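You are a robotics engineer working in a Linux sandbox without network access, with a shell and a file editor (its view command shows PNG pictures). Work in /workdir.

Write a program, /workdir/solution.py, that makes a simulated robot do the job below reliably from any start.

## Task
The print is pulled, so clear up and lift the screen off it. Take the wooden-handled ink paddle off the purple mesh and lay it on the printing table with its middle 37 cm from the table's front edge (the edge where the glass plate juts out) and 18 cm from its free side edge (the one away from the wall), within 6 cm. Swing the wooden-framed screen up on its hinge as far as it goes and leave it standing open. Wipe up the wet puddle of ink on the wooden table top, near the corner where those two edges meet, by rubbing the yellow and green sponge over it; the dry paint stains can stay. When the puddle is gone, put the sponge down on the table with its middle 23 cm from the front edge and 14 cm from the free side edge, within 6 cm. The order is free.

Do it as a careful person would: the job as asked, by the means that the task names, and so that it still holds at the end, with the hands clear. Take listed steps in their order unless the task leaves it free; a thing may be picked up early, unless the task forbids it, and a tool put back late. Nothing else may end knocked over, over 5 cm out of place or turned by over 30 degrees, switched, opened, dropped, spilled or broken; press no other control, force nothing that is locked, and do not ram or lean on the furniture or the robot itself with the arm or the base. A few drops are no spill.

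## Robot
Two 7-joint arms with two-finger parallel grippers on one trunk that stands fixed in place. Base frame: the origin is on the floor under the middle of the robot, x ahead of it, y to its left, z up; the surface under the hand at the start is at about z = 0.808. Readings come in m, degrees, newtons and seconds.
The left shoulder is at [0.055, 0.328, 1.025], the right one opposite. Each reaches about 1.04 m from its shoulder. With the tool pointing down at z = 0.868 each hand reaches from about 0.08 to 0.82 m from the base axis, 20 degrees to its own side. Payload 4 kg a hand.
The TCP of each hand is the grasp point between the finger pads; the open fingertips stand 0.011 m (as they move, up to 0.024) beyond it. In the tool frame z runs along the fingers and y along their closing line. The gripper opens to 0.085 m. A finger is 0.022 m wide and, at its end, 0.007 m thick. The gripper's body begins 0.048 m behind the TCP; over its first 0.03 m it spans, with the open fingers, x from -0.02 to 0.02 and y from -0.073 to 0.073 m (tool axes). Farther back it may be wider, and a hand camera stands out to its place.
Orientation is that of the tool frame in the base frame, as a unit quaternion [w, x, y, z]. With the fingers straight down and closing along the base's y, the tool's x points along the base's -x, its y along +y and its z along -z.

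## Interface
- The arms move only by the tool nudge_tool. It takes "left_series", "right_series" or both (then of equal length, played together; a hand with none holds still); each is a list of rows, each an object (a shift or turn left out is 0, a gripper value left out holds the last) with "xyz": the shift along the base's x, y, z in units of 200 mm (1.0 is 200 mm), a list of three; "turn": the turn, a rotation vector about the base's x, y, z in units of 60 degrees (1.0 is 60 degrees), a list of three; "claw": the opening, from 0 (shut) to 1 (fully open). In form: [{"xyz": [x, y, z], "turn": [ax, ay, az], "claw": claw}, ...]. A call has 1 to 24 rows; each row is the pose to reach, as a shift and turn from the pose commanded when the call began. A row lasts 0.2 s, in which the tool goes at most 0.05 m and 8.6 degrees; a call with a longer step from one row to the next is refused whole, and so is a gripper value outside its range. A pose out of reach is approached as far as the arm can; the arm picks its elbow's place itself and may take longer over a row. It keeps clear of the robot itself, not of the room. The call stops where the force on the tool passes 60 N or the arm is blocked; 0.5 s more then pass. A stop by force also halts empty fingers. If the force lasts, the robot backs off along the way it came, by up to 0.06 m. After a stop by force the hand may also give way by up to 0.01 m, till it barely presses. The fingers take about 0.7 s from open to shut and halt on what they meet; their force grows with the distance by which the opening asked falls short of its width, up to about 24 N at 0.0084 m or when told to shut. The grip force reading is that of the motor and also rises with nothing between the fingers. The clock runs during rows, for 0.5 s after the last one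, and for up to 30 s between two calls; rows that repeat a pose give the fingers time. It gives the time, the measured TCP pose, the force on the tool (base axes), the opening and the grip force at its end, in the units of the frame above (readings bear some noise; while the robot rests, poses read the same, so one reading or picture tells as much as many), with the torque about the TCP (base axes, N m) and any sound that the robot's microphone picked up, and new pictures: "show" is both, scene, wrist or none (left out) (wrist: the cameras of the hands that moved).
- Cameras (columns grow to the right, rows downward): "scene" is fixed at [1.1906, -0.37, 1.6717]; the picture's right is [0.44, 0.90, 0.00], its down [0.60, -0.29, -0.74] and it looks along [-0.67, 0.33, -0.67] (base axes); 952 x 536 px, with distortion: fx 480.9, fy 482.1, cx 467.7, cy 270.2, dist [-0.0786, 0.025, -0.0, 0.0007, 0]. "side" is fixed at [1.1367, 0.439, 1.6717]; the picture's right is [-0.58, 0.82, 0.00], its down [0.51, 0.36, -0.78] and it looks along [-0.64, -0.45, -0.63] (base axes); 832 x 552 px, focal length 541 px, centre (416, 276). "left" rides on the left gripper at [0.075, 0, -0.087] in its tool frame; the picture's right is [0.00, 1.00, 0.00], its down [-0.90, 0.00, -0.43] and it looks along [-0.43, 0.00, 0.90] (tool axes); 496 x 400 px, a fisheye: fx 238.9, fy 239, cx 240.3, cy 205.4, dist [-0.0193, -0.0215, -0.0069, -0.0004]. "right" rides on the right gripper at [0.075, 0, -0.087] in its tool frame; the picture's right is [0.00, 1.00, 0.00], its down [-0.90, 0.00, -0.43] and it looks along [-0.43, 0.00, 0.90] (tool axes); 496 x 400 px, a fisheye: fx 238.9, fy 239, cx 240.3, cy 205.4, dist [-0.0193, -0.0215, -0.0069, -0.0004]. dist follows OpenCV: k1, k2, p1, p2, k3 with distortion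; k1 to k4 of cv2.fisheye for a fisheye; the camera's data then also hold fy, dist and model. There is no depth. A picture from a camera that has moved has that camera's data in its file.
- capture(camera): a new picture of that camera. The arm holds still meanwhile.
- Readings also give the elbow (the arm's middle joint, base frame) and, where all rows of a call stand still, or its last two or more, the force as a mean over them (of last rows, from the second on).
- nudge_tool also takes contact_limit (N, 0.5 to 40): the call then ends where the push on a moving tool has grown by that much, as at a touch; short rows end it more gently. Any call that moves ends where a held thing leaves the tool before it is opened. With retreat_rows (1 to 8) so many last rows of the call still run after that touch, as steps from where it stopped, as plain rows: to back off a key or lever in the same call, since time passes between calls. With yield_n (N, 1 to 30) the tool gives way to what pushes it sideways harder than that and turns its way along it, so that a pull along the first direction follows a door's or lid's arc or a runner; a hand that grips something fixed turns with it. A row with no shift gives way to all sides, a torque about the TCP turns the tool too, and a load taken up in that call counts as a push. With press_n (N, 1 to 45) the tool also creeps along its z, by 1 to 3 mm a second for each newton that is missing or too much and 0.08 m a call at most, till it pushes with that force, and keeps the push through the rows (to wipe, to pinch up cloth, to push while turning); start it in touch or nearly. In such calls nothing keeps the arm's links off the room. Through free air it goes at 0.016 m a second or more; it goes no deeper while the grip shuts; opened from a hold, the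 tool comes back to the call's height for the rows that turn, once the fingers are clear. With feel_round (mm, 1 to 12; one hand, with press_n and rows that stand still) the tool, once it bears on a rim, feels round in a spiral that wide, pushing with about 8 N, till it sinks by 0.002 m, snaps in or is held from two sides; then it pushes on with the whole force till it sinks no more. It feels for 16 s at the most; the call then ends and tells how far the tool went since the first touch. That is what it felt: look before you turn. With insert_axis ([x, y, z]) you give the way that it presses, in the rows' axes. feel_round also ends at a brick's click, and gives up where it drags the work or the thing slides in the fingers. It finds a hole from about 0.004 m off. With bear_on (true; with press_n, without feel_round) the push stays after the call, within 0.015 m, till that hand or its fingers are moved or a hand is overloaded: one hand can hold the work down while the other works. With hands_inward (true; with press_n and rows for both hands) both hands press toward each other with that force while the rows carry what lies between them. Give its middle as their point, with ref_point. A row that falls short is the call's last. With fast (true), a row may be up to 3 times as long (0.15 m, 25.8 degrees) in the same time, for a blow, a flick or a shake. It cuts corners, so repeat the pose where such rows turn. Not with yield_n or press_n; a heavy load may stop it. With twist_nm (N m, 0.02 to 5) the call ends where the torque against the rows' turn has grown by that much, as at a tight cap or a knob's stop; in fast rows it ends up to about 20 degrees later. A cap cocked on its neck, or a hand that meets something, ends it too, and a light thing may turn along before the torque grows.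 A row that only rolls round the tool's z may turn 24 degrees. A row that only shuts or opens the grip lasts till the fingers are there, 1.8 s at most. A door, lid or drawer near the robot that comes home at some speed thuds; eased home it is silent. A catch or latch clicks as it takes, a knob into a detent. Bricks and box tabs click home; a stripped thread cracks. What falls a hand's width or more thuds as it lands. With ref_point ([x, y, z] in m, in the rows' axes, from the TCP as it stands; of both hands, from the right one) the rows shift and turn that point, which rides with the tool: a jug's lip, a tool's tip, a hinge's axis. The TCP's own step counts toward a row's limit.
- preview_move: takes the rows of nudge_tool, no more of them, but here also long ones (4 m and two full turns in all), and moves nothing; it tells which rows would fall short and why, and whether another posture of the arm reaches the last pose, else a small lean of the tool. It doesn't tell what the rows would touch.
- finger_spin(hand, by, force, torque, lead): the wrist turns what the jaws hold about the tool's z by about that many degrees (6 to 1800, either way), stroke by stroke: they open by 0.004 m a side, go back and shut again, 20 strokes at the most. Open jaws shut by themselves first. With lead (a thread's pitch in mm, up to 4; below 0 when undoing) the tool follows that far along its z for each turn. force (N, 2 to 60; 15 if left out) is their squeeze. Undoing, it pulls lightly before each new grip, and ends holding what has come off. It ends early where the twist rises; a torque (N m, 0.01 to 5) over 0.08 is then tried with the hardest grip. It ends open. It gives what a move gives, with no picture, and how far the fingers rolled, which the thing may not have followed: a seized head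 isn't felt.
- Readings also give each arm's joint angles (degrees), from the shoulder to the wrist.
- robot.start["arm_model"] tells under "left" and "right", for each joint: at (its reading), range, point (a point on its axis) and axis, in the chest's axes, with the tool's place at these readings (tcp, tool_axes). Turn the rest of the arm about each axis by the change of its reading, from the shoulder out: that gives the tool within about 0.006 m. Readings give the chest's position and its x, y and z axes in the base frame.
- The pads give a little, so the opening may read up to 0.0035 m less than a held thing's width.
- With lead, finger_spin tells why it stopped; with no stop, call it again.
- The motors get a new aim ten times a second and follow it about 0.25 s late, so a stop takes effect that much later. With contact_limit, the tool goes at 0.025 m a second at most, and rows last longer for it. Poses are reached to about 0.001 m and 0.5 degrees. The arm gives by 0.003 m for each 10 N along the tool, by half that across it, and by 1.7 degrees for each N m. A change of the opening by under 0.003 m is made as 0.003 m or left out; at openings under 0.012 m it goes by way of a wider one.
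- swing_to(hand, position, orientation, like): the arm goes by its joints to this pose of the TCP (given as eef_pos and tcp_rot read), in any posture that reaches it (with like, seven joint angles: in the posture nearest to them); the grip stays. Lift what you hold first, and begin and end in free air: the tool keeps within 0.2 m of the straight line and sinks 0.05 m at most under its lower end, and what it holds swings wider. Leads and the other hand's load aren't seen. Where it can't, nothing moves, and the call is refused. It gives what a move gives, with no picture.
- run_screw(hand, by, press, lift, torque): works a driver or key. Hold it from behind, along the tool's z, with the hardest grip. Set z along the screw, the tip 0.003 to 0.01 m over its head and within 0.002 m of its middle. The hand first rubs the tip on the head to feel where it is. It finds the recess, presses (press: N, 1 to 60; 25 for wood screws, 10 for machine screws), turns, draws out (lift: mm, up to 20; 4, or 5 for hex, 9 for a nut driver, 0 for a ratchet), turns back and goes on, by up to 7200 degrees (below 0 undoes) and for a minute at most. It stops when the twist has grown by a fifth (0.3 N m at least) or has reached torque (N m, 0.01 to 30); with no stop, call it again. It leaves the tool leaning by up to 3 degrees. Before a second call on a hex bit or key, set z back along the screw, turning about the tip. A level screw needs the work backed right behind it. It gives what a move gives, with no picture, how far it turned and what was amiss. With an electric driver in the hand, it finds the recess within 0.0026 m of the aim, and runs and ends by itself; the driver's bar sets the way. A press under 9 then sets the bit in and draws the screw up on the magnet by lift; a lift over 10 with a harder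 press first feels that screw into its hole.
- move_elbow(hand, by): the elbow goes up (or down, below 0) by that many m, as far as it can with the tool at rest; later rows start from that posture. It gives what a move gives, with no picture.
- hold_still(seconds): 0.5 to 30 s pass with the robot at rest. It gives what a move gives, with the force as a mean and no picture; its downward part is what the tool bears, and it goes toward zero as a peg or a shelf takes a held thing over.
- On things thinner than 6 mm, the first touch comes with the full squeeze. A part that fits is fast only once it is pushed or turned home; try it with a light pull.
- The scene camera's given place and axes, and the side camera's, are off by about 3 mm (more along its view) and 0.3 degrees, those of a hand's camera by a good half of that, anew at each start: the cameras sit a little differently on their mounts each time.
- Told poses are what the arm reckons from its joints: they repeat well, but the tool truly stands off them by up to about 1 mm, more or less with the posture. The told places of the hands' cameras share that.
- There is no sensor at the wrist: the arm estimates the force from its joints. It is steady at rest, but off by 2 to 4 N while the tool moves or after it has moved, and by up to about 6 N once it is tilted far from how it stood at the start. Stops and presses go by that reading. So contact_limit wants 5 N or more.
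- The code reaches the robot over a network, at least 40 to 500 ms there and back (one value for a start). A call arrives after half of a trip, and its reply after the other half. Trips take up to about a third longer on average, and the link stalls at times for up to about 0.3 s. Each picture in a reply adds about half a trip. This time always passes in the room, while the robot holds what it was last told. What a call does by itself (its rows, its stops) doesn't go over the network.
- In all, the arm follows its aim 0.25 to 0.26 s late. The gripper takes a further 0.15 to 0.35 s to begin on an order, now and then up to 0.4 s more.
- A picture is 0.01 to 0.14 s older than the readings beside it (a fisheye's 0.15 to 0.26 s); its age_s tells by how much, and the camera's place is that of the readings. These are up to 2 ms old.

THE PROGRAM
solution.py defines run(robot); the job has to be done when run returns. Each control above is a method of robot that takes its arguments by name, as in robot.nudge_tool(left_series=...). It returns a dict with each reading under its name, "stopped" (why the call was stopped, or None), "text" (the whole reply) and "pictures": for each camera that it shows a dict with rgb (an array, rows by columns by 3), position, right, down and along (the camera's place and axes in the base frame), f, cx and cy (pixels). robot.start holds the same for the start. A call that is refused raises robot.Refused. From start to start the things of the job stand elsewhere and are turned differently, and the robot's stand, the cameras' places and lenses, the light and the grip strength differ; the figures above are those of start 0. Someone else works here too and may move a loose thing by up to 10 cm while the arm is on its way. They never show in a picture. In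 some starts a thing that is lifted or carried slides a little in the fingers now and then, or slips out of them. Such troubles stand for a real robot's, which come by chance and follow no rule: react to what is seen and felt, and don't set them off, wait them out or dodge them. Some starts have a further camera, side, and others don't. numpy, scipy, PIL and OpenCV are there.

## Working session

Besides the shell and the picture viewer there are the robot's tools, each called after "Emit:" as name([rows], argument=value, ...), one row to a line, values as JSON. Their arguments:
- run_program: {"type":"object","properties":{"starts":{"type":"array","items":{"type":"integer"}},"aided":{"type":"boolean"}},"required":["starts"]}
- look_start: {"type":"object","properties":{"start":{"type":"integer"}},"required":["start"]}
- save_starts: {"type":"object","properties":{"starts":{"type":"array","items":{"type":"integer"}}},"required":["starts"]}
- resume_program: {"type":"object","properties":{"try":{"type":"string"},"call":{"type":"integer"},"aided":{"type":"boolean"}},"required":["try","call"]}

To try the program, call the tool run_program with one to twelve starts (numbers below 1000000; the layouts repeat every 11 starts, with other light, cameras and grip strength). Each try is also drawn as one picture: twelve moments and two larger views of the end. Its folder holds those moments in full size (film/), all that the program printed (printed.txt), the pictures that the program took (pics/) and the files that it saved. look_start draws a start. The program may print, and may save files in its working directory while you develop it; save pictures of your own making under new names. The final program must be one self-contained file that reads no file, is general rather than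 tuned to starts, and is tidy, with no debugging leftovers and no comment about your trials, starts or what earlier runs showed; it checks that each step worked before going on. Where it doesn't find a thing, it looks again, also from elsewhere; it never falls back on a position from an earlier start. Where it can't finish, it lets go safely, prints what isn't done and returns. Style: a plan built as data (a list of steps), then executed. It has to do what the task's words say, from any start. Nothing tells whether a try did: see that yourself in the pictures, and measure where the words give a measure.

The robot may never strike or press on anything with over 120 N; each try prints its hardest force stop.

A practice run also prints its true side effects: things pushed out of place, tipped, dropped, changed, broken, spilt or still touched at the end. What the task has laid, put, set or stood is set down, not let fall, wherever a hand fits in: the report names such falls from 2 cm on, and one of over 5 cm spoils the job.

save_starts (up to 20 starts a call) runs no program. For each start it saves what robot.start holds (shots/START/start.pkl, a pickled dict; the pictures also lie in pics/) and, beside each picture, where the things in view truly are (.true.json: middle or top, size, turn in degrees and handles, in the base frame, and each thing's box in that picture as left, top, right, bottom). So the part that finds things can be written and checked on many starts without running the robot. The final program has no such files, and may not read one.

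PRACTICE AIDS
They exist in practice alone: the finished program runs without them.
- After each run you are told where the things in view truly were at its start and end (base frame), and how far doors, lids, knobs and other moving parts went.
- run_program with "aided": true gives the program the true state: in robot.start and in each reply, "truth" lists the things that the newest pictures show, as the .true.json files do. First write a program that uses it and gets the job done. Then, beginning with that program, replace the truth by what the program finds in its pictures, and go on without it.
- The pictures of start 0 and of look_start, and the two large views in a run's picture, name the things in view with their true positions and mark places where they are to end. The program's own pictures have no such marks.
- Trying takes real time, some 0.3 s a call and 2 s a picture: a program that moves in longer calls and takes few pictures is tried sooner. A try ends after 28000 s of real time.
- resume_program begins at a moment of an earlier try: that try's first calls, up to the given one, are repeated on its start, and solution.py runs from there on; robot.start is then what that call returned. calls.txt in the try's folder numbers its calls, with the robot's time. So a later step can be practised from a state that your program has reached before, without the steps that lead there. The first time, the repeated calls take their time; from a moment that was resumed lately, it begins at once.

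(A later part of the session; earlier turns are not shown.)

View /workdir/m_a.png

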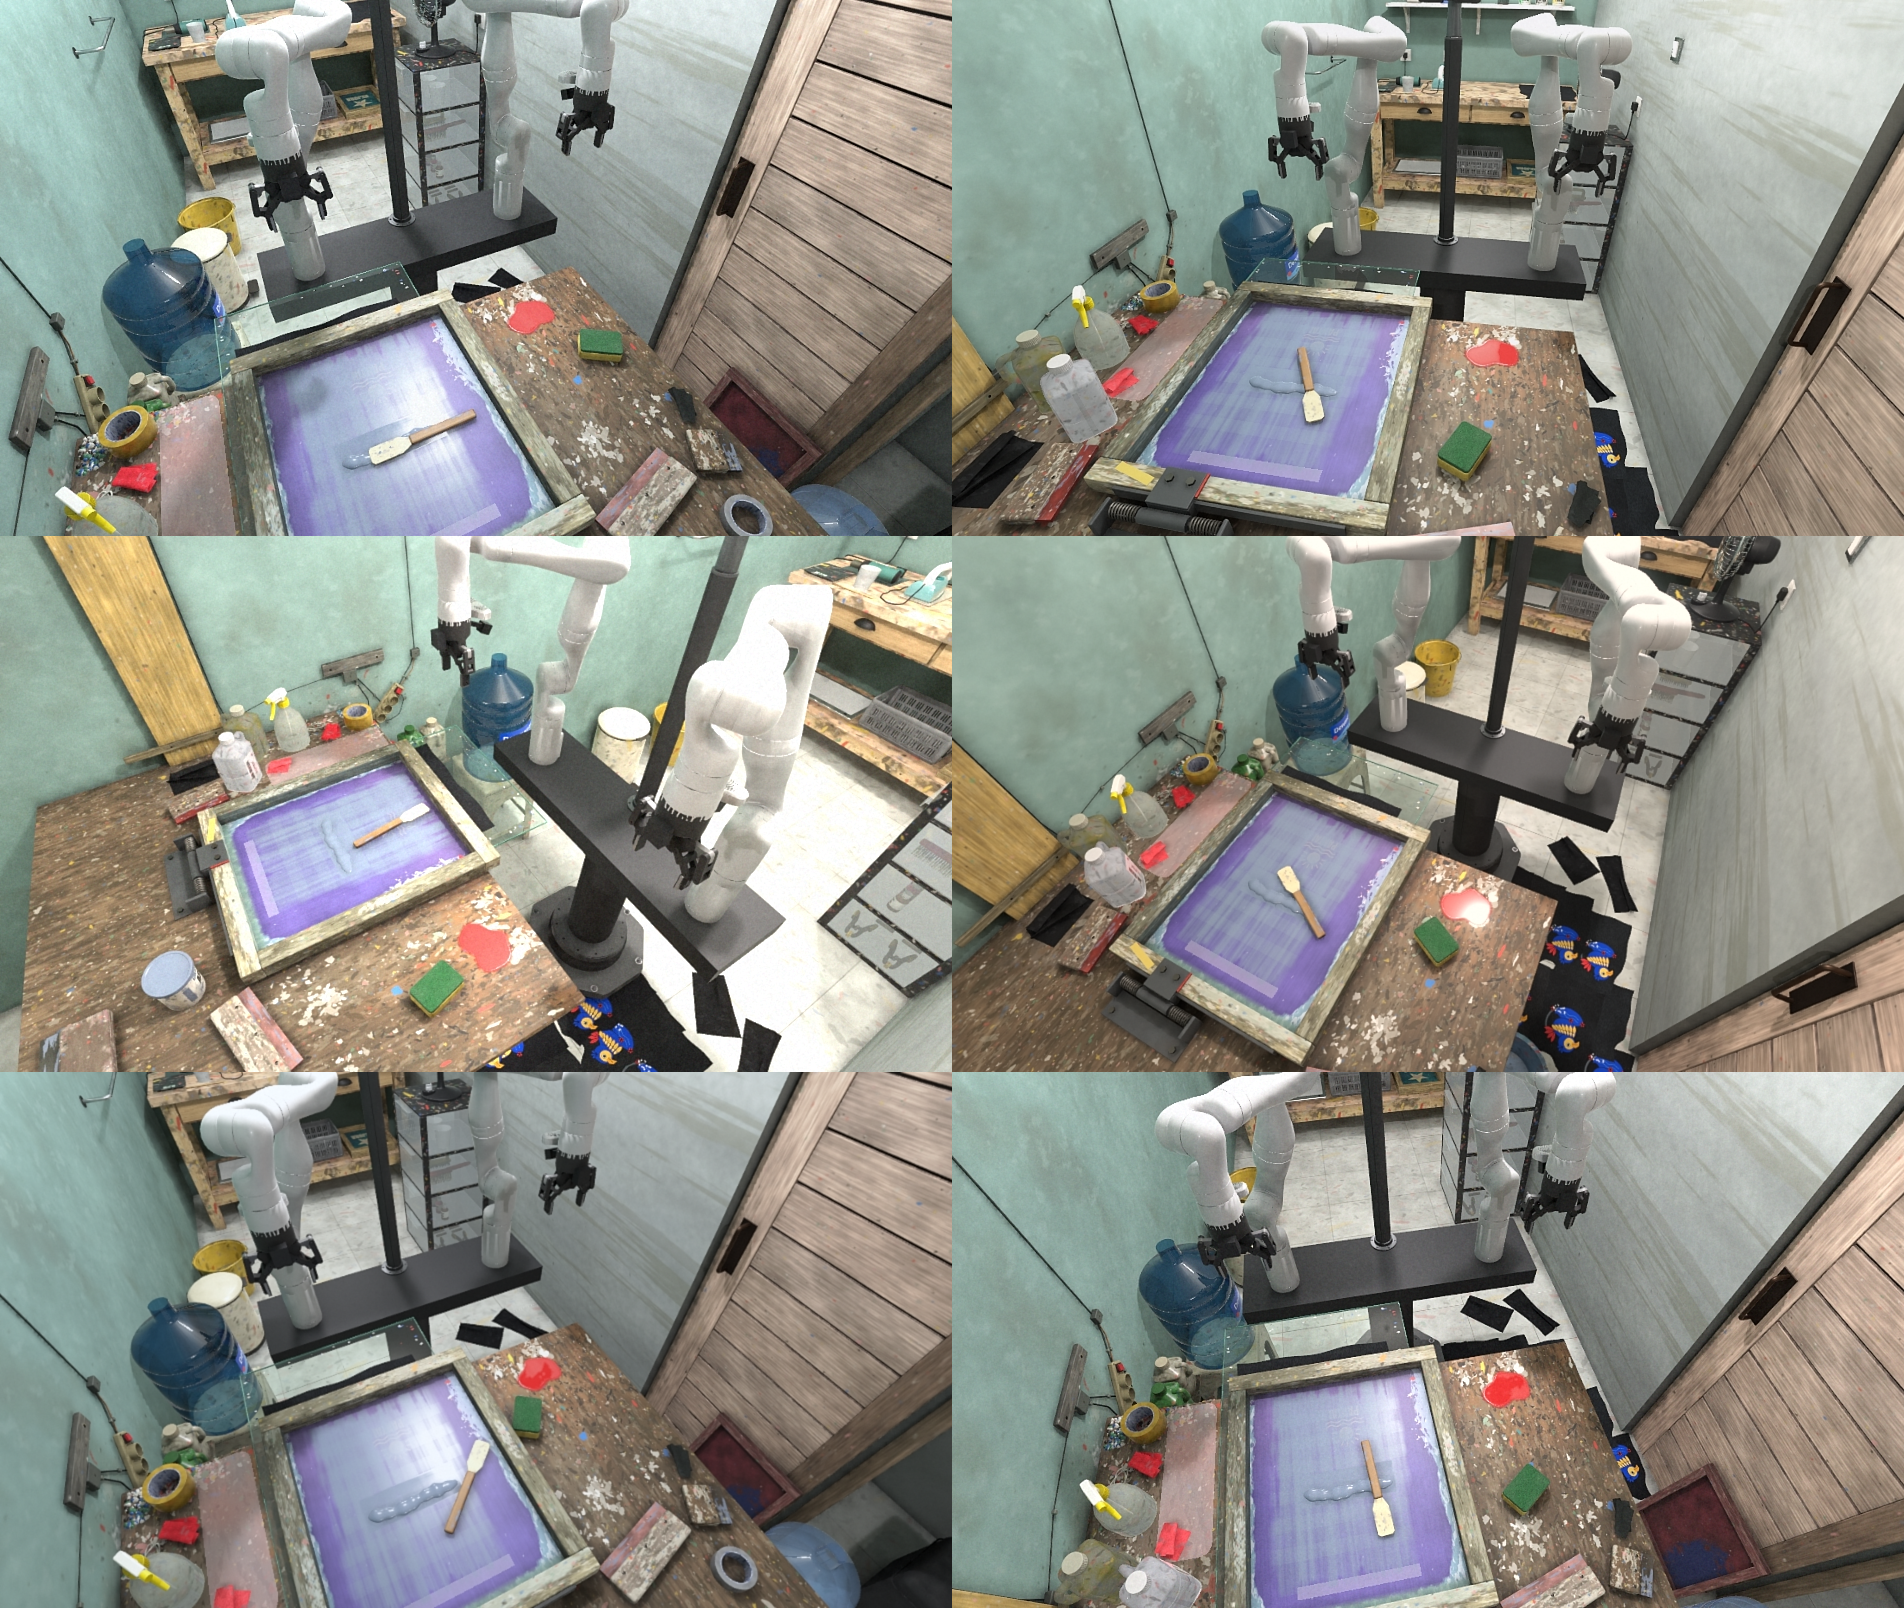

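View /workdir/m_b.png

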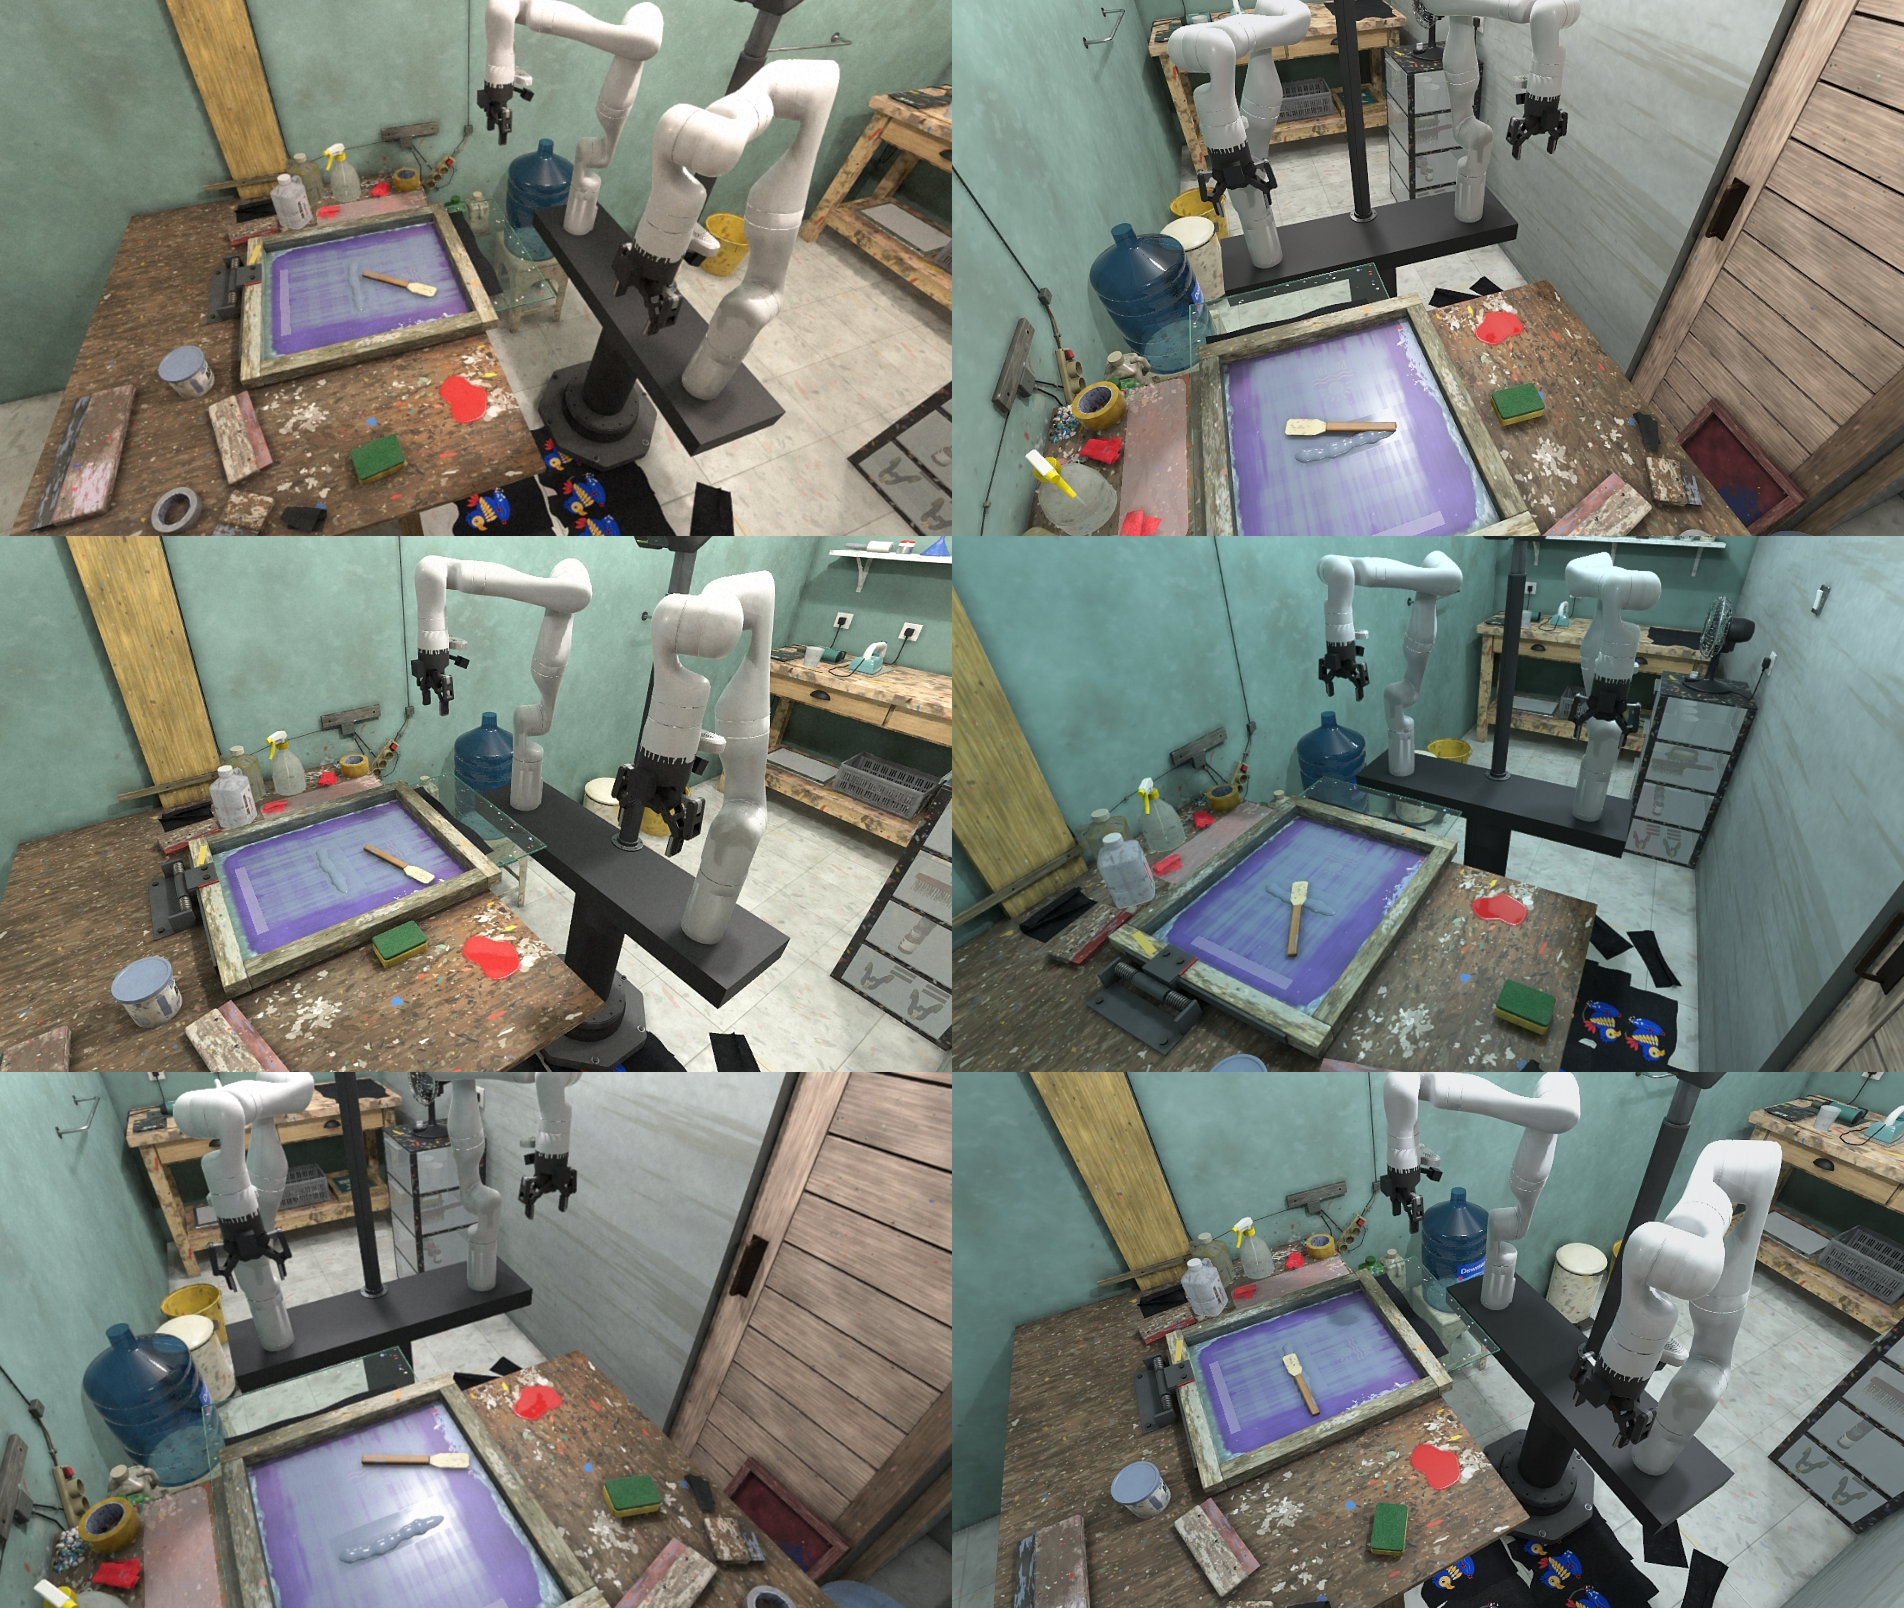

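```bash
cd /workdir; cat > util.py <<'E'
import numpy as np, cv2, pickle, json, glob
from PIL import Image
def load(s): return pickle.load(open(f'shots/{s}/start.pkl','rb'))
def truth(s):
    T={}
    for f in glob.glob(f'shots/{s}/pics/*.true.json'):
        for t in json.load(open(f))['things']: T[t['name']]=t
    return T
def loadpic(path):
    c=json.load(open(path.replace('.png','.json')))
    for k in('position','right','down','along'): c[k]=np.array(c[k])
    c['rgb']=np.array(Image.open(path).convert('RGB')); return c
def project(c,P):
    d=np.asarray(P,float)-c['position']
    X,Y,Z=d@c['right'],d@c['down'],d@c['along']
    m=c.get('model'); k=c.get('dist')
    if m=='fisheye':
        r=np.hypot(X,Y)+1e-12; t=np.arctan2(r,Z)
        td=t*(1+k[0]*t**2+k[1]*t**4+k[2]*t**6+k[3]*t**8)
        x,y=X/r*td,Y/r*td; ok=t<1.2
    else:
        ok=Z>0.05; Z=np.where(ok,Z,1); x,y=X/Z,Y/Z
        if k is not None:
            r2=x*x+y*y; ok=ok&(r2<2.0); q=1+k[0]*r2+k[1]*r2**2+k[4]*r2**3
            x,y=x*q+2*k[2]*x*y+k[3]*(r2+2*x*x), y*q+k[2]*(r2+2*y*y)+2*k[3]*x*y
    return c['f']*x+c['cx'],c.get('fy',c['f'])*y+c['cy'],ok
def ortho(c,z,x0,x1,y0,y1,res):
    xs=np.arange(x0,x1,res); ys=np.arange(y0,y1,res)
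    X,Y=np.meshgrid(xs,ys,indexing='ij')
    u,v,ok=project(c,np.stack([X,Y,np.full_like(X,z)],-1))
    u=np.where(ok,u,-10);v=np.where(ok,v,-10)
    return cv2.remap(c['rgb'],u.astype('f4'),v.astype('f4'),cv2.INTER_CUBIC)
E
python3 -c "
from util import *
d=load(3)
def grid(o,x0,y0,res):
    o=o.copy()
    for x in np.arange(0,1.5,0.1):
        r=int(round((x-x0)/res)); cv2.line(o,(0,r),(12,r),(255,255,0),1); cv2.putText(o,'%.1f'%x,(14,r+4),0,0.4,(255,255,0))
    for y in np.arange(-1,1,0.1):
        r=int(round((y-y0)/res)); cv2.line(o,(r,0),(r,12),(255,255,0),1); cv2.putText(o,'%.1f'%y,(r-10,24),0,0.4,(255,255,0))
    return o
ims=[grid(ortho(d['pictures'][k],0.8,0.25,1.35,-0.85,0.55,0.0015),0.25,-0.85,0.0015) for k in('scene','side','left','right')]
Image.fromarray(np.vstack([np.hstack(ims[:2]),np.hstack(ims[2:])])).save('o.png')
"
```

```text
(no output)
```

View /workdir/o.png

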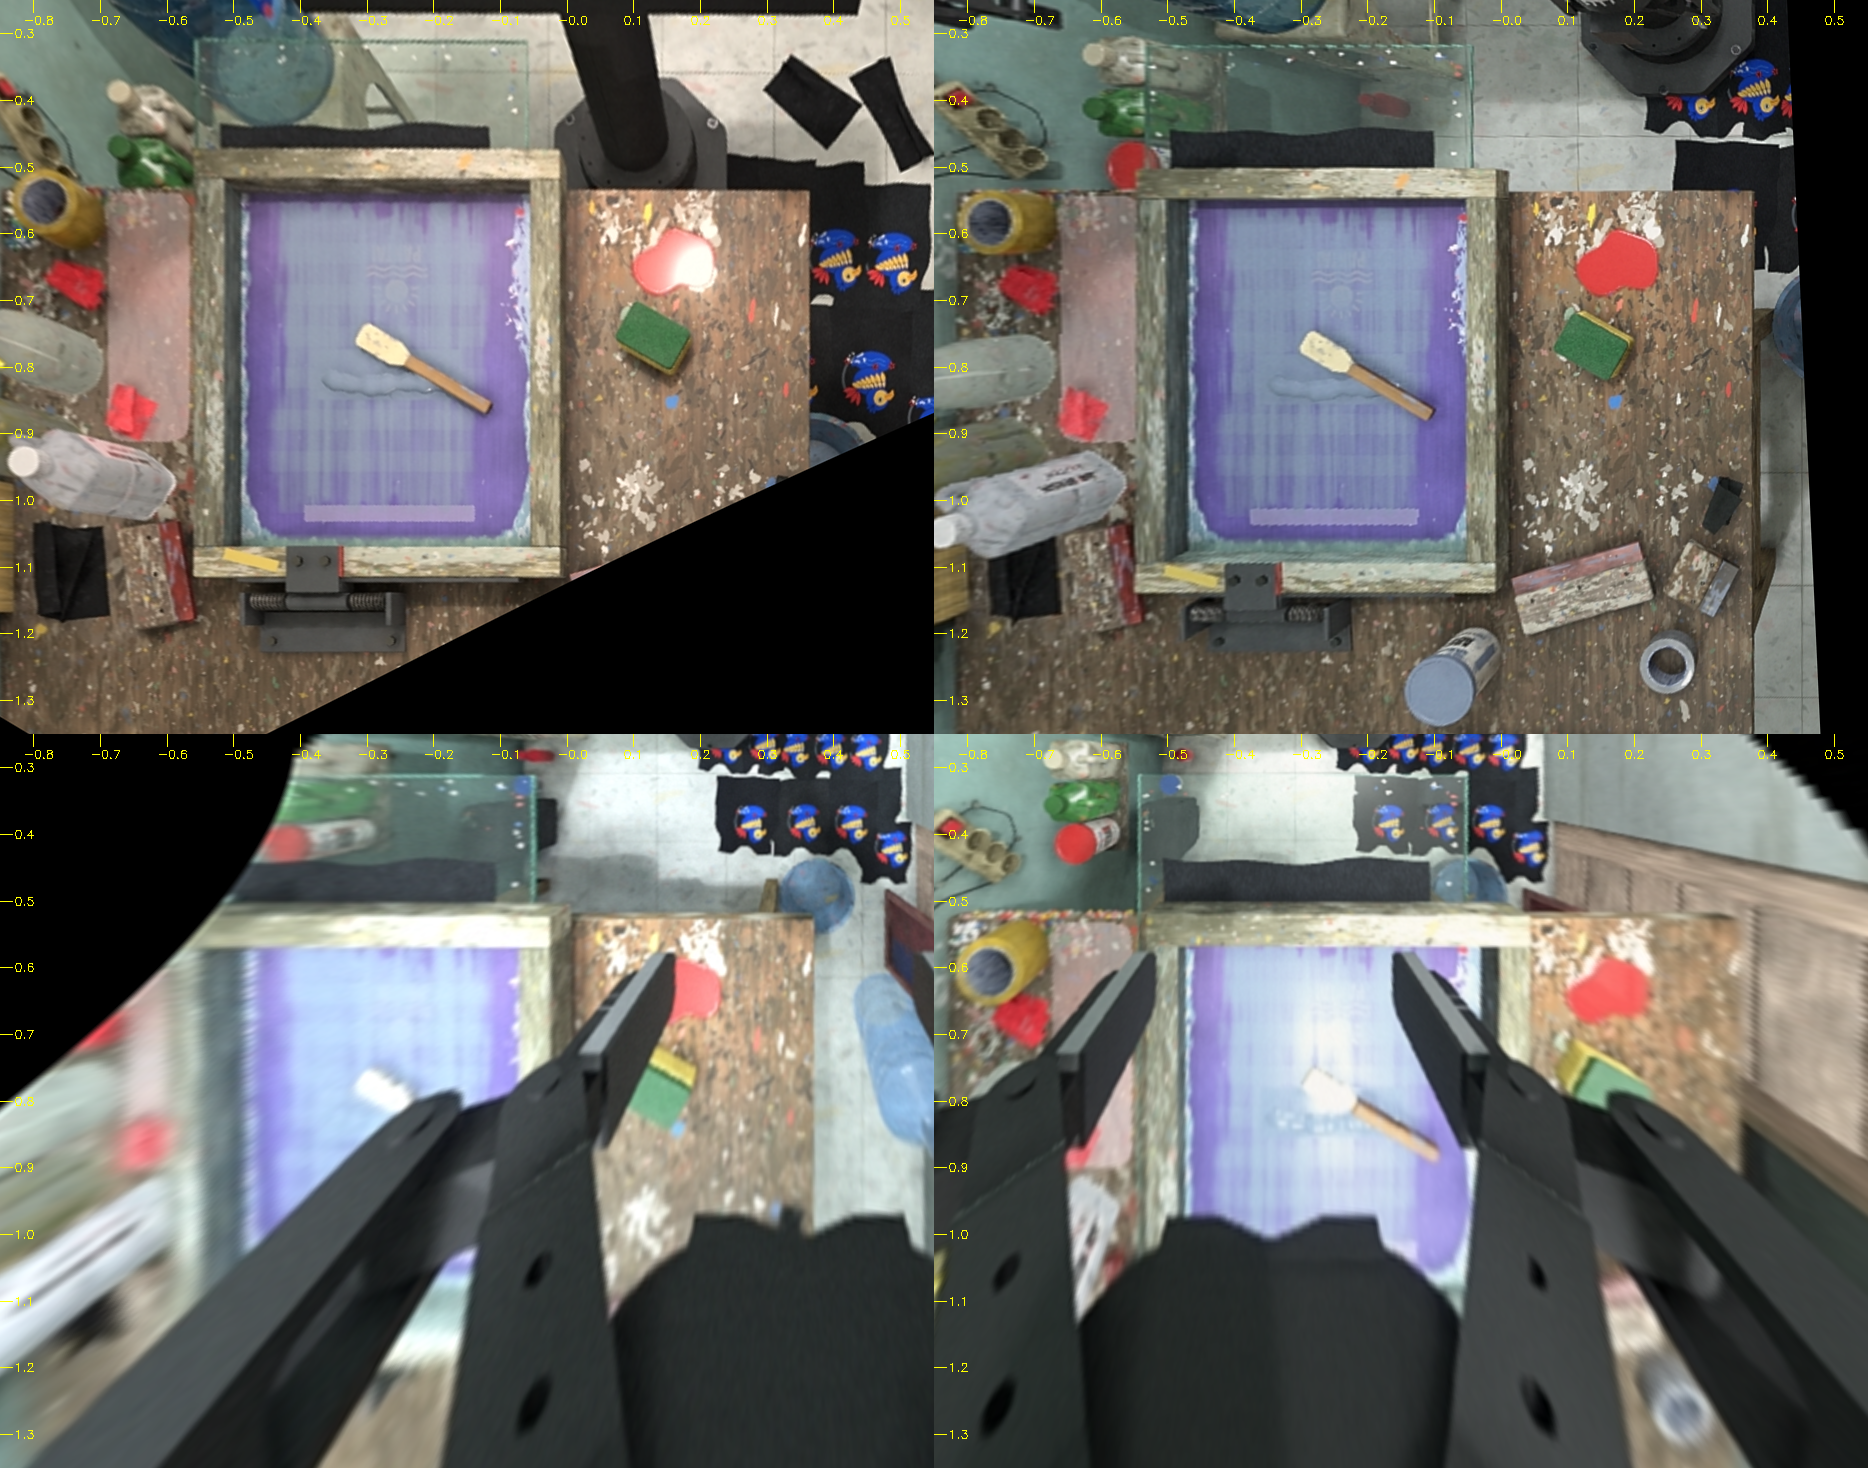

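```bash
cd /workdir; cat > lib_exp.py <<'E'
import numpy as np, cv2, json
from scipy.spatial.transform import Rotation as Rot
DOWN=Rot.from_matrix([[-1,0,0],[0,1,0],[0,0,-1]])
def RY(d): return Rot.from_euler('y',d,degrees=True)
def RZ(d): return Rot.from_euler('z',d,degrees=True)
def RX(d): return Rot.from_euler('x',d,degrees=True)
class R:
    def __init__(s,robot):
        s.r=robot; s.last=robot.start; s.T={}; s.upd(robot.start)
    def upd(s,d):
        s.last=d
        tr=d.get('truth')
        if tr:
            if isinstance(tr,dict): tr=tr.get('things',[])
            for t in tr: s.T[t['name']]=t
        return d
    def pose(s,h):
        q=s.last[h+'_tcp_rot']; return np.array(s.last[h+'_eef_pos']),Rot.from_quat([q[1],q[2],q[3],q[0]])
    def rows(s,h,poses,claw=None,step=0.04,ang=7.5):
        p0,r0=s.pose(h); out=[]; pp,rp=p0,r0
        for p,r in poses:
            p=np.array(p,float); dv=(r*rp.inv()).as_rotvec()
            n=max(1,int(np.ceil(max(np.linalg.norm(p-pp)/step,np.degrees(np.linalg.norm(dv))/ang))))
            for i in range(1,n+1): out.append((pp+(p-pp)*i/n,Rot.from_rotvec(dv*i/n)*rp))
            pp,rp=p,r
        return out
    def fmt(s,base,pts,claw):
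        rows=[]
        for p,r in pts:
            row={'xyz':list(map(float,(p-base[0])/0.2)),'turn':list(map(float,(r*base[1].inv()).as_rotvec(degrees=True)/60))}
            if claw is not None: row['claw']=claw
            rows.append(row)
        return rows
    def go(s,h,poses,claw=None,step=0.04,ang=7.5,base=None,**kw):
        pts=s.rows(h,poses,claw,step,ang); base=base or s.pose(h)
        while pts:
            c,pts=pts[:20],pts[20:]
            d=s.upd(s.r.nudge_tool(**{h+'_series':s.fmt(base,c,claw)},**kw)); base=c[-1]
            if d['stopped']: print('STOP',d['stopped']); break
        p,r=s.pose(h)
        print(h,'at',p,'err %.4f %.1f'%(np.linalg.norm(p-poses[-1][0]),np.degrees((r*poses[-1][1].inv()).magnitude())),'F',d[h+'_wrist_force'],'T',d[h+'_torque'],'w',d[h+'_grip_width'],d[h+'_finger_force'],d[h+'_joint angles'],d.get('sound',''))
        return d
    def claw(s,h,c,n=1,**kw):
        d=s.upd(s.r.nudge_tool(**{h+'_series':[{'claw':c}]*n},**kw))
        print(h,'claw',c,'w',d[h+'_grip_width'],d[h+'_finger_force'],'F',d[h+'_wrist_force'],d[h+'_eef_pos']); return d
    def cap(s,c):
        return s.upd(s.r.capture(camera=c))
E
cat > e1.py <<'E'
def run(robot):
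    b=R(robot)
    print(type(robot.start['truth']))
    sc=b.T['printing screen']; piv=np.array(sc['pivot']); h0,h1=map(np.array,sc['handles'])
    # look at the corner from the left side with the left hand
    d=robot.preview_move(left_series=[{'xyz':[3,0,-1],'turn':[0,0,0]}]); print(d)
    d=robot.preview_move(left_series=[{'xyz':[0,0,0],'turn':[0,0,1]}]); print(d['text'])
    d=robot.preview_move(left_series=[{'xyz':[0,0,0],'turn':[0,0,-1.5]},{'xyz':[0,0,0],'turn':[0,0,-2.9]}]); print(d['text'])
    b.go('left',[((h1[0]-0.08,h1[1]+0.10,0.90),RZ(-45)*RY(-35)*DOWN)],show='wrist')
    print(b.last['text'])
    b.go('left',[((0.37,0.335,1.05),DOWN)])
    # front bar from above, right hand
    r=RZ(90)*DOWN
    b.go('right',[((h0[0],h0[1],0.95),r)],show='wrist')
    b.go('right',[((h0[0],h0[1],0.845),r)],show='wrist',claw=0.85)
    b.claw('right',0,show='both')
    p0,r0=b.pose('right')
    for a in (2,5,10,15,20,25,30):
        b.go('right',[(piv+RY(a).apply(p0-piv),RY(a)*r0)],step=0.02)
        d=b.upd(robot.hold_still(seconds=0.6)); print(a,d['right_wrist_force'],d['right_torque'])
        if a in(10,30): b.cap('scene'); print(b.T['printing screen']['now'])
    b.claw('right',0.75)
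    b.cap('scene'); print(b.T['printing screen']['now'])
    b.claw('right',1)
    robot.hold_still(seconds=2)
    b.cap('scene'); print(b.T['printing screen']['now'])
E
cat lib_exp.py e1.py > solution.py
```

```text
(no output)
```

Emit:
run_program(starts=[0], aided=true)

```text
start 0: the program crashed; ended at 25 s after 15 calls; force stops 0; side effects: screen is still touched; screen was not taken as far as it goes; sponge was laid on the spill, not wiped over it; picture: runs/002_start0/film.png
truly, at the start (base frame, m): ink paddle middle [0.729, -0.237, 0.816], turned -90.0 degrees; left side of the printing table top [0.66, 0.14, 0.8], turned -90.0 degrees; printing screen middle [0.719, -0.303, 0.825], turned to -0.0 degrees (shut 0.0, open 68.0); sponge middle [0.699, 0.207, 0.816]; black shirt panel middle [0.604, -0.356, 0.805], its own corners [[0.34, -0.156, 0.805], [0.336, -0.554, 0.805], [0.869, -0.528, 0.805], [0.869, -0.191, 0.805]], 100% lying open
truly, at the end (base frame, m): ink paddle middle [0.731, -0.237, 0.871], turned -90.0 degrees; left side of the printing table top [0.66, 0.14, 0.8], turned -90.0 degrees; printing screen middle [0.723, -0.303, 0.882], turned to 10.0 degrees (shut 0.0, open 68.0); sponge middle [0.699, 0.207, 0.816]; black shirt panel middle [0.604, -0.356, 0.805], its own corners [[0.34, -0.156, 0.805], [0.336, -0.554, 0.805], [0.869, -0.528, 0.805], [0.869, -0.191, 0.805]], 100% lying open
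truly, parts that move: printing screen turns from 0 (shut) to 68 (open) degrees: -0 at the start, -0 to 10 on the way, 10 at the end
-110.8, 136.3, -99.3, 33.5, -77.6]
left_elbow: [0.0439, 0.1279, 1.3941]
right_eef_pos: [0.3733, -0.3352, 1.1296]
right_tcp_rot: [0.0, -0.001, 1.0, 0.0]
right_wrist_force: [-0.2, -0.5, 0.7]
right_torque: [0.05, -0.11, -0.08]
right_grip_width: 0.0853
right_finger_force: 0.0
right_joint angles: [-109.7, -22.0, -76.3, 89.8, -21.4, 95.2, -147.6]
right_elbow: [0.105, -0.173, 1.4131]
left joints allow a turn about the tool's z of: [120.0, -150.0]
chest position: [-0.0001, 0.0, 1.0248]
chest axes: [[1.0, 0.0, 0.0], [0.0, 1.0, 0.0], [0.0, 0.0, 1.0]]
left at [0.3701 0.336  1.0506] err 0.0012 0.6 F [-1.6, 0.3, 0.3] T [-0.1, -0.15, 0.08] w 0.0853 0.0 [-110.0, -24.2, -78.7, 103.7, -24.3, 81.6, -144.3] 
right at [ 0.421  -0.2001  0.9498] err 0.0002 0.3 F [-1.0, -0.6, -0.5] T [0.03, -0.16, -0.12] w 0.0853 0.0 [-119.9, -26.5, -118.6, 104.8, -25.9, 64.3, -79.3] 
right at [ 0.4208 -0.2002  0.8448] err 0.0003 0.5 F [0.2, -0.6, 0.1] T [0.02, -0.07, -0.17] w 0.0724 0.1 [-127.4, -35.6, -127.9, 114.0, -37.4, 48.8, -70.0] 
right claw 0 w 0.0428 23.5 F [-1.7, 0.0, -0.1] [0.4209, -0.2003, 0.845]
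right at [ 0.4218 -0.2004  0.8658] err 0.0010 0.2 F [-0.9, -1.8, -2.5] T [0.03, -0.07, 0.22] w 0.0428 23.4 [-126.7, -34.9, -125.7, 110.6, -34.5, 54.7, -72.0] 
2 [-1.7, -2.0, -3.1] [-0.23, -0.64, 0.16]
right at [ 0.4244 -0.2006  0.8994] err 0.0003 0.2 F [1.8, -2.8, -2.4] T [-0.05, 0.39, 0.16] w 0.0432 23.7 [-127.7, -33.3, -124.9, 104.9, -30.3, 63.5, -75.3] 
5 [1.5, -3.7, -2.2] [0.2, 0.34, 0.29]
right at [ 0.4324 -0.2006  0.953 ] err 0.0004 0.2 F [1.5, -2.5, -3.8] T [0.18, 0.32, 0.12] w 0.0432 23.9 [-130.2, -32.9, -124.3, 93.9, -26.4, 78.3, -78.4] 
10 [1.0, -2.7, -3.5] [0.03, 0.15, -0.09]
10.0
Traceback (most recent call last):
  File "solution.py", line 66, in run
    b.go('right',[(piv+RY(a).apply(p0-piv),RY(a)*r0)],step=0.02)
    ~~~~^^^^^^^^^^^^^^^^^^^^^^^^^^^^^^^^^^^^^^^^^^^^^^^^^^^^^^^^
  File "solution.py", line 35, in go
    pts=s.rows(h,poses,claw,step,ang); base=base or s.pose(h)
  File "solution.py", line 20, in rows
    p0,r0=s.pose(h); out=[]; pp,rp=p0,r0
          ~~~~~~^^^
  File "solution.py", line 18, in pose
    q=s.last[h+'_tcp_rot']; return np.array(s.last[h+'_eef_pos']),Rot.from_quat([q[1],q[2],q[3],q[0]])
      ~~~~~~^^^^^^^^^^^^^^
KeyError: 'right_tcp_rot'
```

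```bash
cd /workdir; ls runs/002_start0 runs/002_start0/pics; head -c 3500 runs/002_start0/printed.txt; cat runs/002_start0/calls.txt | cut -c1-200
```

```text
runs/002_start0:
calls.txt
film
film.png
pics
printed.txt
solution.py

runs/002_start0/pics:
000_left.json
000_left.png
000_right.json
000_right.png
000_scene.json
000_scene.png
000_side.json
000_side.png
004_left.json
004_left.png
007_right.json
007_right.png
008_right.json
008_right.png
010_right.json
010_right.png
010_scene.json
010_scene.png
018_scene.json
018_scene.png
<class 'list'>
{'stopped': None, 'text': 'left hand would fall short: row 1 (row 1: joint 1 at its end (1 is at the shoulder); short by 0.262 m and 0.0 degrees; no clear posture reaches the last pose from here)', 'left hand would fall short': 'row 1 (row 1: joint 1 at its end (1 is at the shoulder); short by 0.262 m and 0.0 degrees; no clear posture reaches the last pose from here)', 'truth': [{'name': 'ink paddle', 'centre': [0.729, -0.237, 0.816], 'size': [0.22, 0.036, 0.012], 'yaw': -90.0, 'tilt': 0, 'foot_top_z': [0.81, 0.822]}, {'name': 'left side of the printing table', 'top': [0.66, 0.14, 0.8], 'size': [0.32, 0.4], 'yaw': -90.0}, {'name': 'printing screen', 'centre': [0.719, -0.303, 0.825], 'handles': [[0.421, -0.2, 0.829], [0.45, -0.065, 0.829]], 'moves': 'turns', 'axis': [0.0, 1.0, 0.0], 'pivot': [1.045, -0.3, 0.832], 'now': -0.0, 'shut_open': [0.0, 68.0]}, {'name': 'sponge', 'centre': [0.699, 0.207, 0.816], 'corners': [[0.749, 0.228, 0.803], [0.699, 0.261, 0.817], [0.649, 0.186, 0.829], [0.699, 0.153, 0.803]], 'top_z': 0.832}, {'name': 'black shirt panel', 'centre': [0.604, -0.356, 0.805], 'corners': [[0.869, -0.528, 0.805], [0.869, -0.191, 0.805], [0.34, -0.156, 0.805], [0.336, -0.554, 0.805]], 'top_z': 0.805, 'own_corners': [[0.34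, -0.156, 0.805], [0.336, -0.554, 0.805], [0.869, -0.528, 0.805], [0.869, -0.191, 0.805]], 'lies_open': 1.0}], 'pictures': {}}
every row is in reach
every row is in reach
left at [0.3699 0.0345 0.8998] err 0.0005 0.4 F [0.1, 1.7, 0.7] T [-0.19, 0.13, -0.02] w 0.0853 0.0 [-89.4, -27.9, -110.8, 136.3, -99.3, 33.5, -77.6] 
clock: 4.6
left_eef_pos: [0.3699, 0.0345, 0.8998]
left_tcp_rot: [0.275, 0.366, 0.882, -0.113]
left_wrist_force: [0.1, 1.7, 0.7]
left_torque: [-0.19, 0.13, -0.02]
left_grip_width: 0.0853
left_finger_force: 0.0
left_joint angles: [-89.4, -27.9, -110.8, 136.3, -99.3, 33.5, -77.6]
left_elbow: [0.0439, 0.1279, 1.3941]
right_eef_pos: [0.3733, -0.3352, 1.1296]
right_tcp_rot: [0.0, -0.001, 1.0, 0.0]
right_wrist_force: [-0.2, -0.5, 0.7]
right_torque: [0.05, -0.11, -0.08]
right_grip_width: 0.0853
right_finger_force: 0.0
right_joint angles: [-109.7, -22.0, -76.3, 89.8, -21.4, 95.2, -147.6]
right_elbow: [0.105, -0.173, 1.4131]
left joints allow a turn about the tool's z of: [120.0, -150.0]
chest position: [-0.0001, 0.0, 1.0248]
chest axes: [[1.0, 0.0, 0.0], [0.0, 1.0, 0.0], [0.0, 0.0, 1.0]]
left at [0.3701 0.336  1.0506] err 0.0012 0.6 F [-1.6, 0.3, 0.3] T [-0.1, -0.15, 0.08] w 0.0853 0.0 [-110.0, -24.2, -78.7, 103.7, -24.3, 81.6, -144.3] 
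right at [ 0.421  -0.2001  0.9498] err 0.0002 0.3 F [-1.0, -0.6, -0.5] T [0.03, -0.16, -0.12] w 0.0853 0.0 [-119.9, -26.5, -118.6, 104.8, -25.9, 64.3, -79.3] 
right at [ 0.4208 -0.2002  0.8448] err 0.0003 0.5 F [0.2, -0.6, 0.1] T [0.02, -0.07, -0.17] w 0.0724 0.1 [-127.4, -35.6, -127.9, 114.0, -37.4, 48.8, -70.0] 
right claw 0 w 0.0428 23.5 F [-1.7, 0.0, -0.1] [0.4209, -0.2003, 0.845]
right at [ 0.4218 -0.2004  0.8658] err 0.0010 0.2 F [-0.9, -1.8, -2.5] T [0.03, -0.07, 0.22] w 0.0428 23.4 [-126.7, -34.9, -125.7, 110.6, -34.5, 54.7, -72.0] 
2 [-1.7, -2.0, -3.1] [-0.23, -0.64, 0.16]
right at [ 0.4244 -0.2006  0.8994] err 0.0003 0.2 F [1.8, -2.8, -2.4] T [-0.05, 0.39, 0.16] w 0.0432 23.7 [-127.7, -33.3, -124.9, 104.9, -30.3, 63.5, -75.3] 
5 [1.5, -3.7, -2.2] [0.2, 0.34, 0.29]
right at [ 0.4324 -0.2006  0.953 ] err 0.0004 0.2 F [1.5, -2.5, -3.8] T [0.18, 0.32, 0.12] w 0.0432 23.9 [-130.2, -32.9, -124.3, 93.9, -26.4, 78.3, -78.4] 
10 [1.0, -2.7, -3.5] [0.03, 0.15,1 0.3 s preview_move
2 0.8 s preview_move
3 1.2 s preview_move
4 4.6 s nudge_tool
5 8.1 s nudge_tool
6 11.4 s nudge_tool
7 13.1 s nudge_tool
8 15.5 s nudge_tool
9 17.2 s nudge_tool
10 18.7 s hold_still
11 20.1 s nudge_tool
12 21.6 s hold_still
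13 23.1 s nudge_tool
14 24.7 s hold_still
15 25.1 s capture
```

View /workdir/runs/002_start0/film.png

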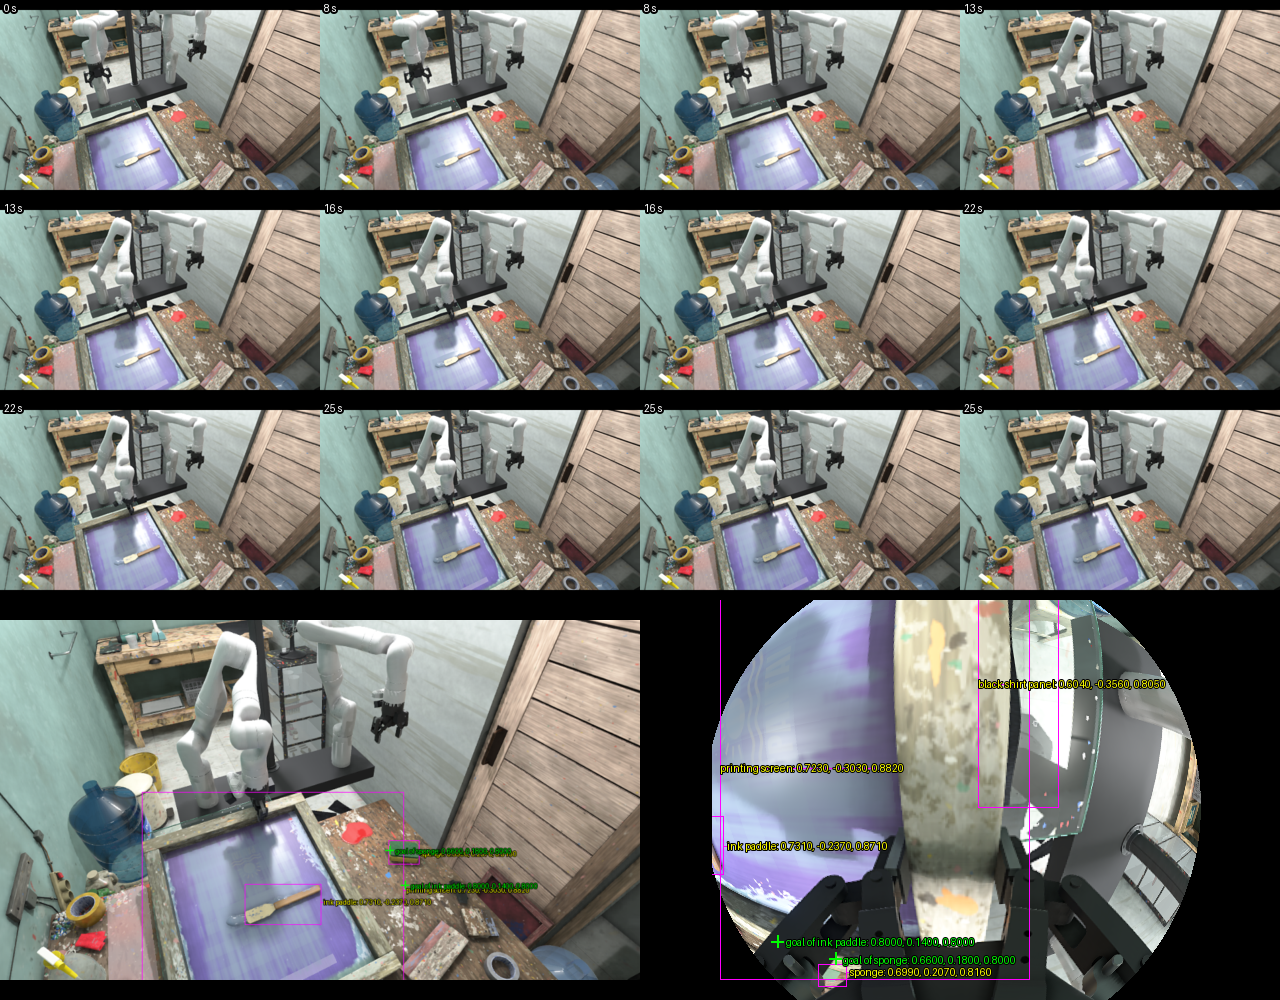

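```bash
cd /workdir; python3 - <<'E'
s=open('lib_exp.py').read()
s=s.replace("        s.last=d\n","        if 'left_eef_pos' in d: s.last=d\n")
open('lib_exp.py','w').write(s)
E
cat > e1.py <<'E'
def run(robot):
    b=R(robot)
    sc=b.T['printing screen']; piv=np.array(sc['pivot']); h0,h1=map(np.array,sc['handles'])
    pd=b.T['ink paddle']; c=np.array(pd['centre']); yaw=pd['yaw']
    ax=RZ(yaw).apply([1,0,0]); g=c-0.04*ax
    r=RZ(90)*DOWN
    b.go('right',[((g[0],g[1],0.93),r)],show='wrist',claw=0.6)
    b.go('right',[((g[0],g[1],0.87),r)],show='wrist')
    b.go('right',[((g[0],g[1],0.80),r)],show='wrist',contact_limit=6,step=0.005)
    p,_=b.pose('right')
    b.go('right',[((g[0],g[1],p[2]+0.006),r)])
    b.claw('right',0,show='wrist')
    b.go('right',[((g[0],g[1],0.90),r)],show='wrist')
    print(b.T['ink paddle'])
    b.go('right',[((0.56,0.08,0.90),r)],show='wrist')
    b.go('right',[((0.56,0.08,0.84),r)])
    b.go('right',[((0.56,0.08,0.80),r)],contact_limit=6,step=0.005)
    b.claw('right',0.6,show='wrist')
    b.go('right',[((0.56,0.08,0.95),r)],show='wrist',claw=0.85)
    b.go('right',[((h0[0],h0[1],0.95),r)])
    b.go('right',[((h0[0],h0[1],0.845),r)],claw=0.85)
    p0,r0=b.pose('right')
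    a0=0
    for a in (3,10,20,30):
        b.claw('right',0)
        b.go('right',[(piv+RY(t).apply(p0-piv),RY(t*0.6)*r0) for t in np.arange(a0+1,a+0.1,1)],step=0.02)
        d=b.upd(robot.hold_still(seconds=0.6)); print(a,d['right_wrist_force'],d['right_torque'])
        b.cap('scene'); print(b.T['printing screen']['now'])
        b.claw('right',0.85)
        robot.hold_still(seconds=3)
        b.cap('scene'); print(b.T['printing screen']['now'])
        a0=a
        if abs(b.T['printing screen']['now']-a)>2:
            a0=b.T['printing screen']['now']
            b.go('right',[(piv+RY(t).apply(p0-piv),RY(t*0.6)*r0) for t in np.linspace(a,a0,10)],step=0.02)
E
cat lib_exp.py e1.py > solution.py
```

```text
(no output)
```

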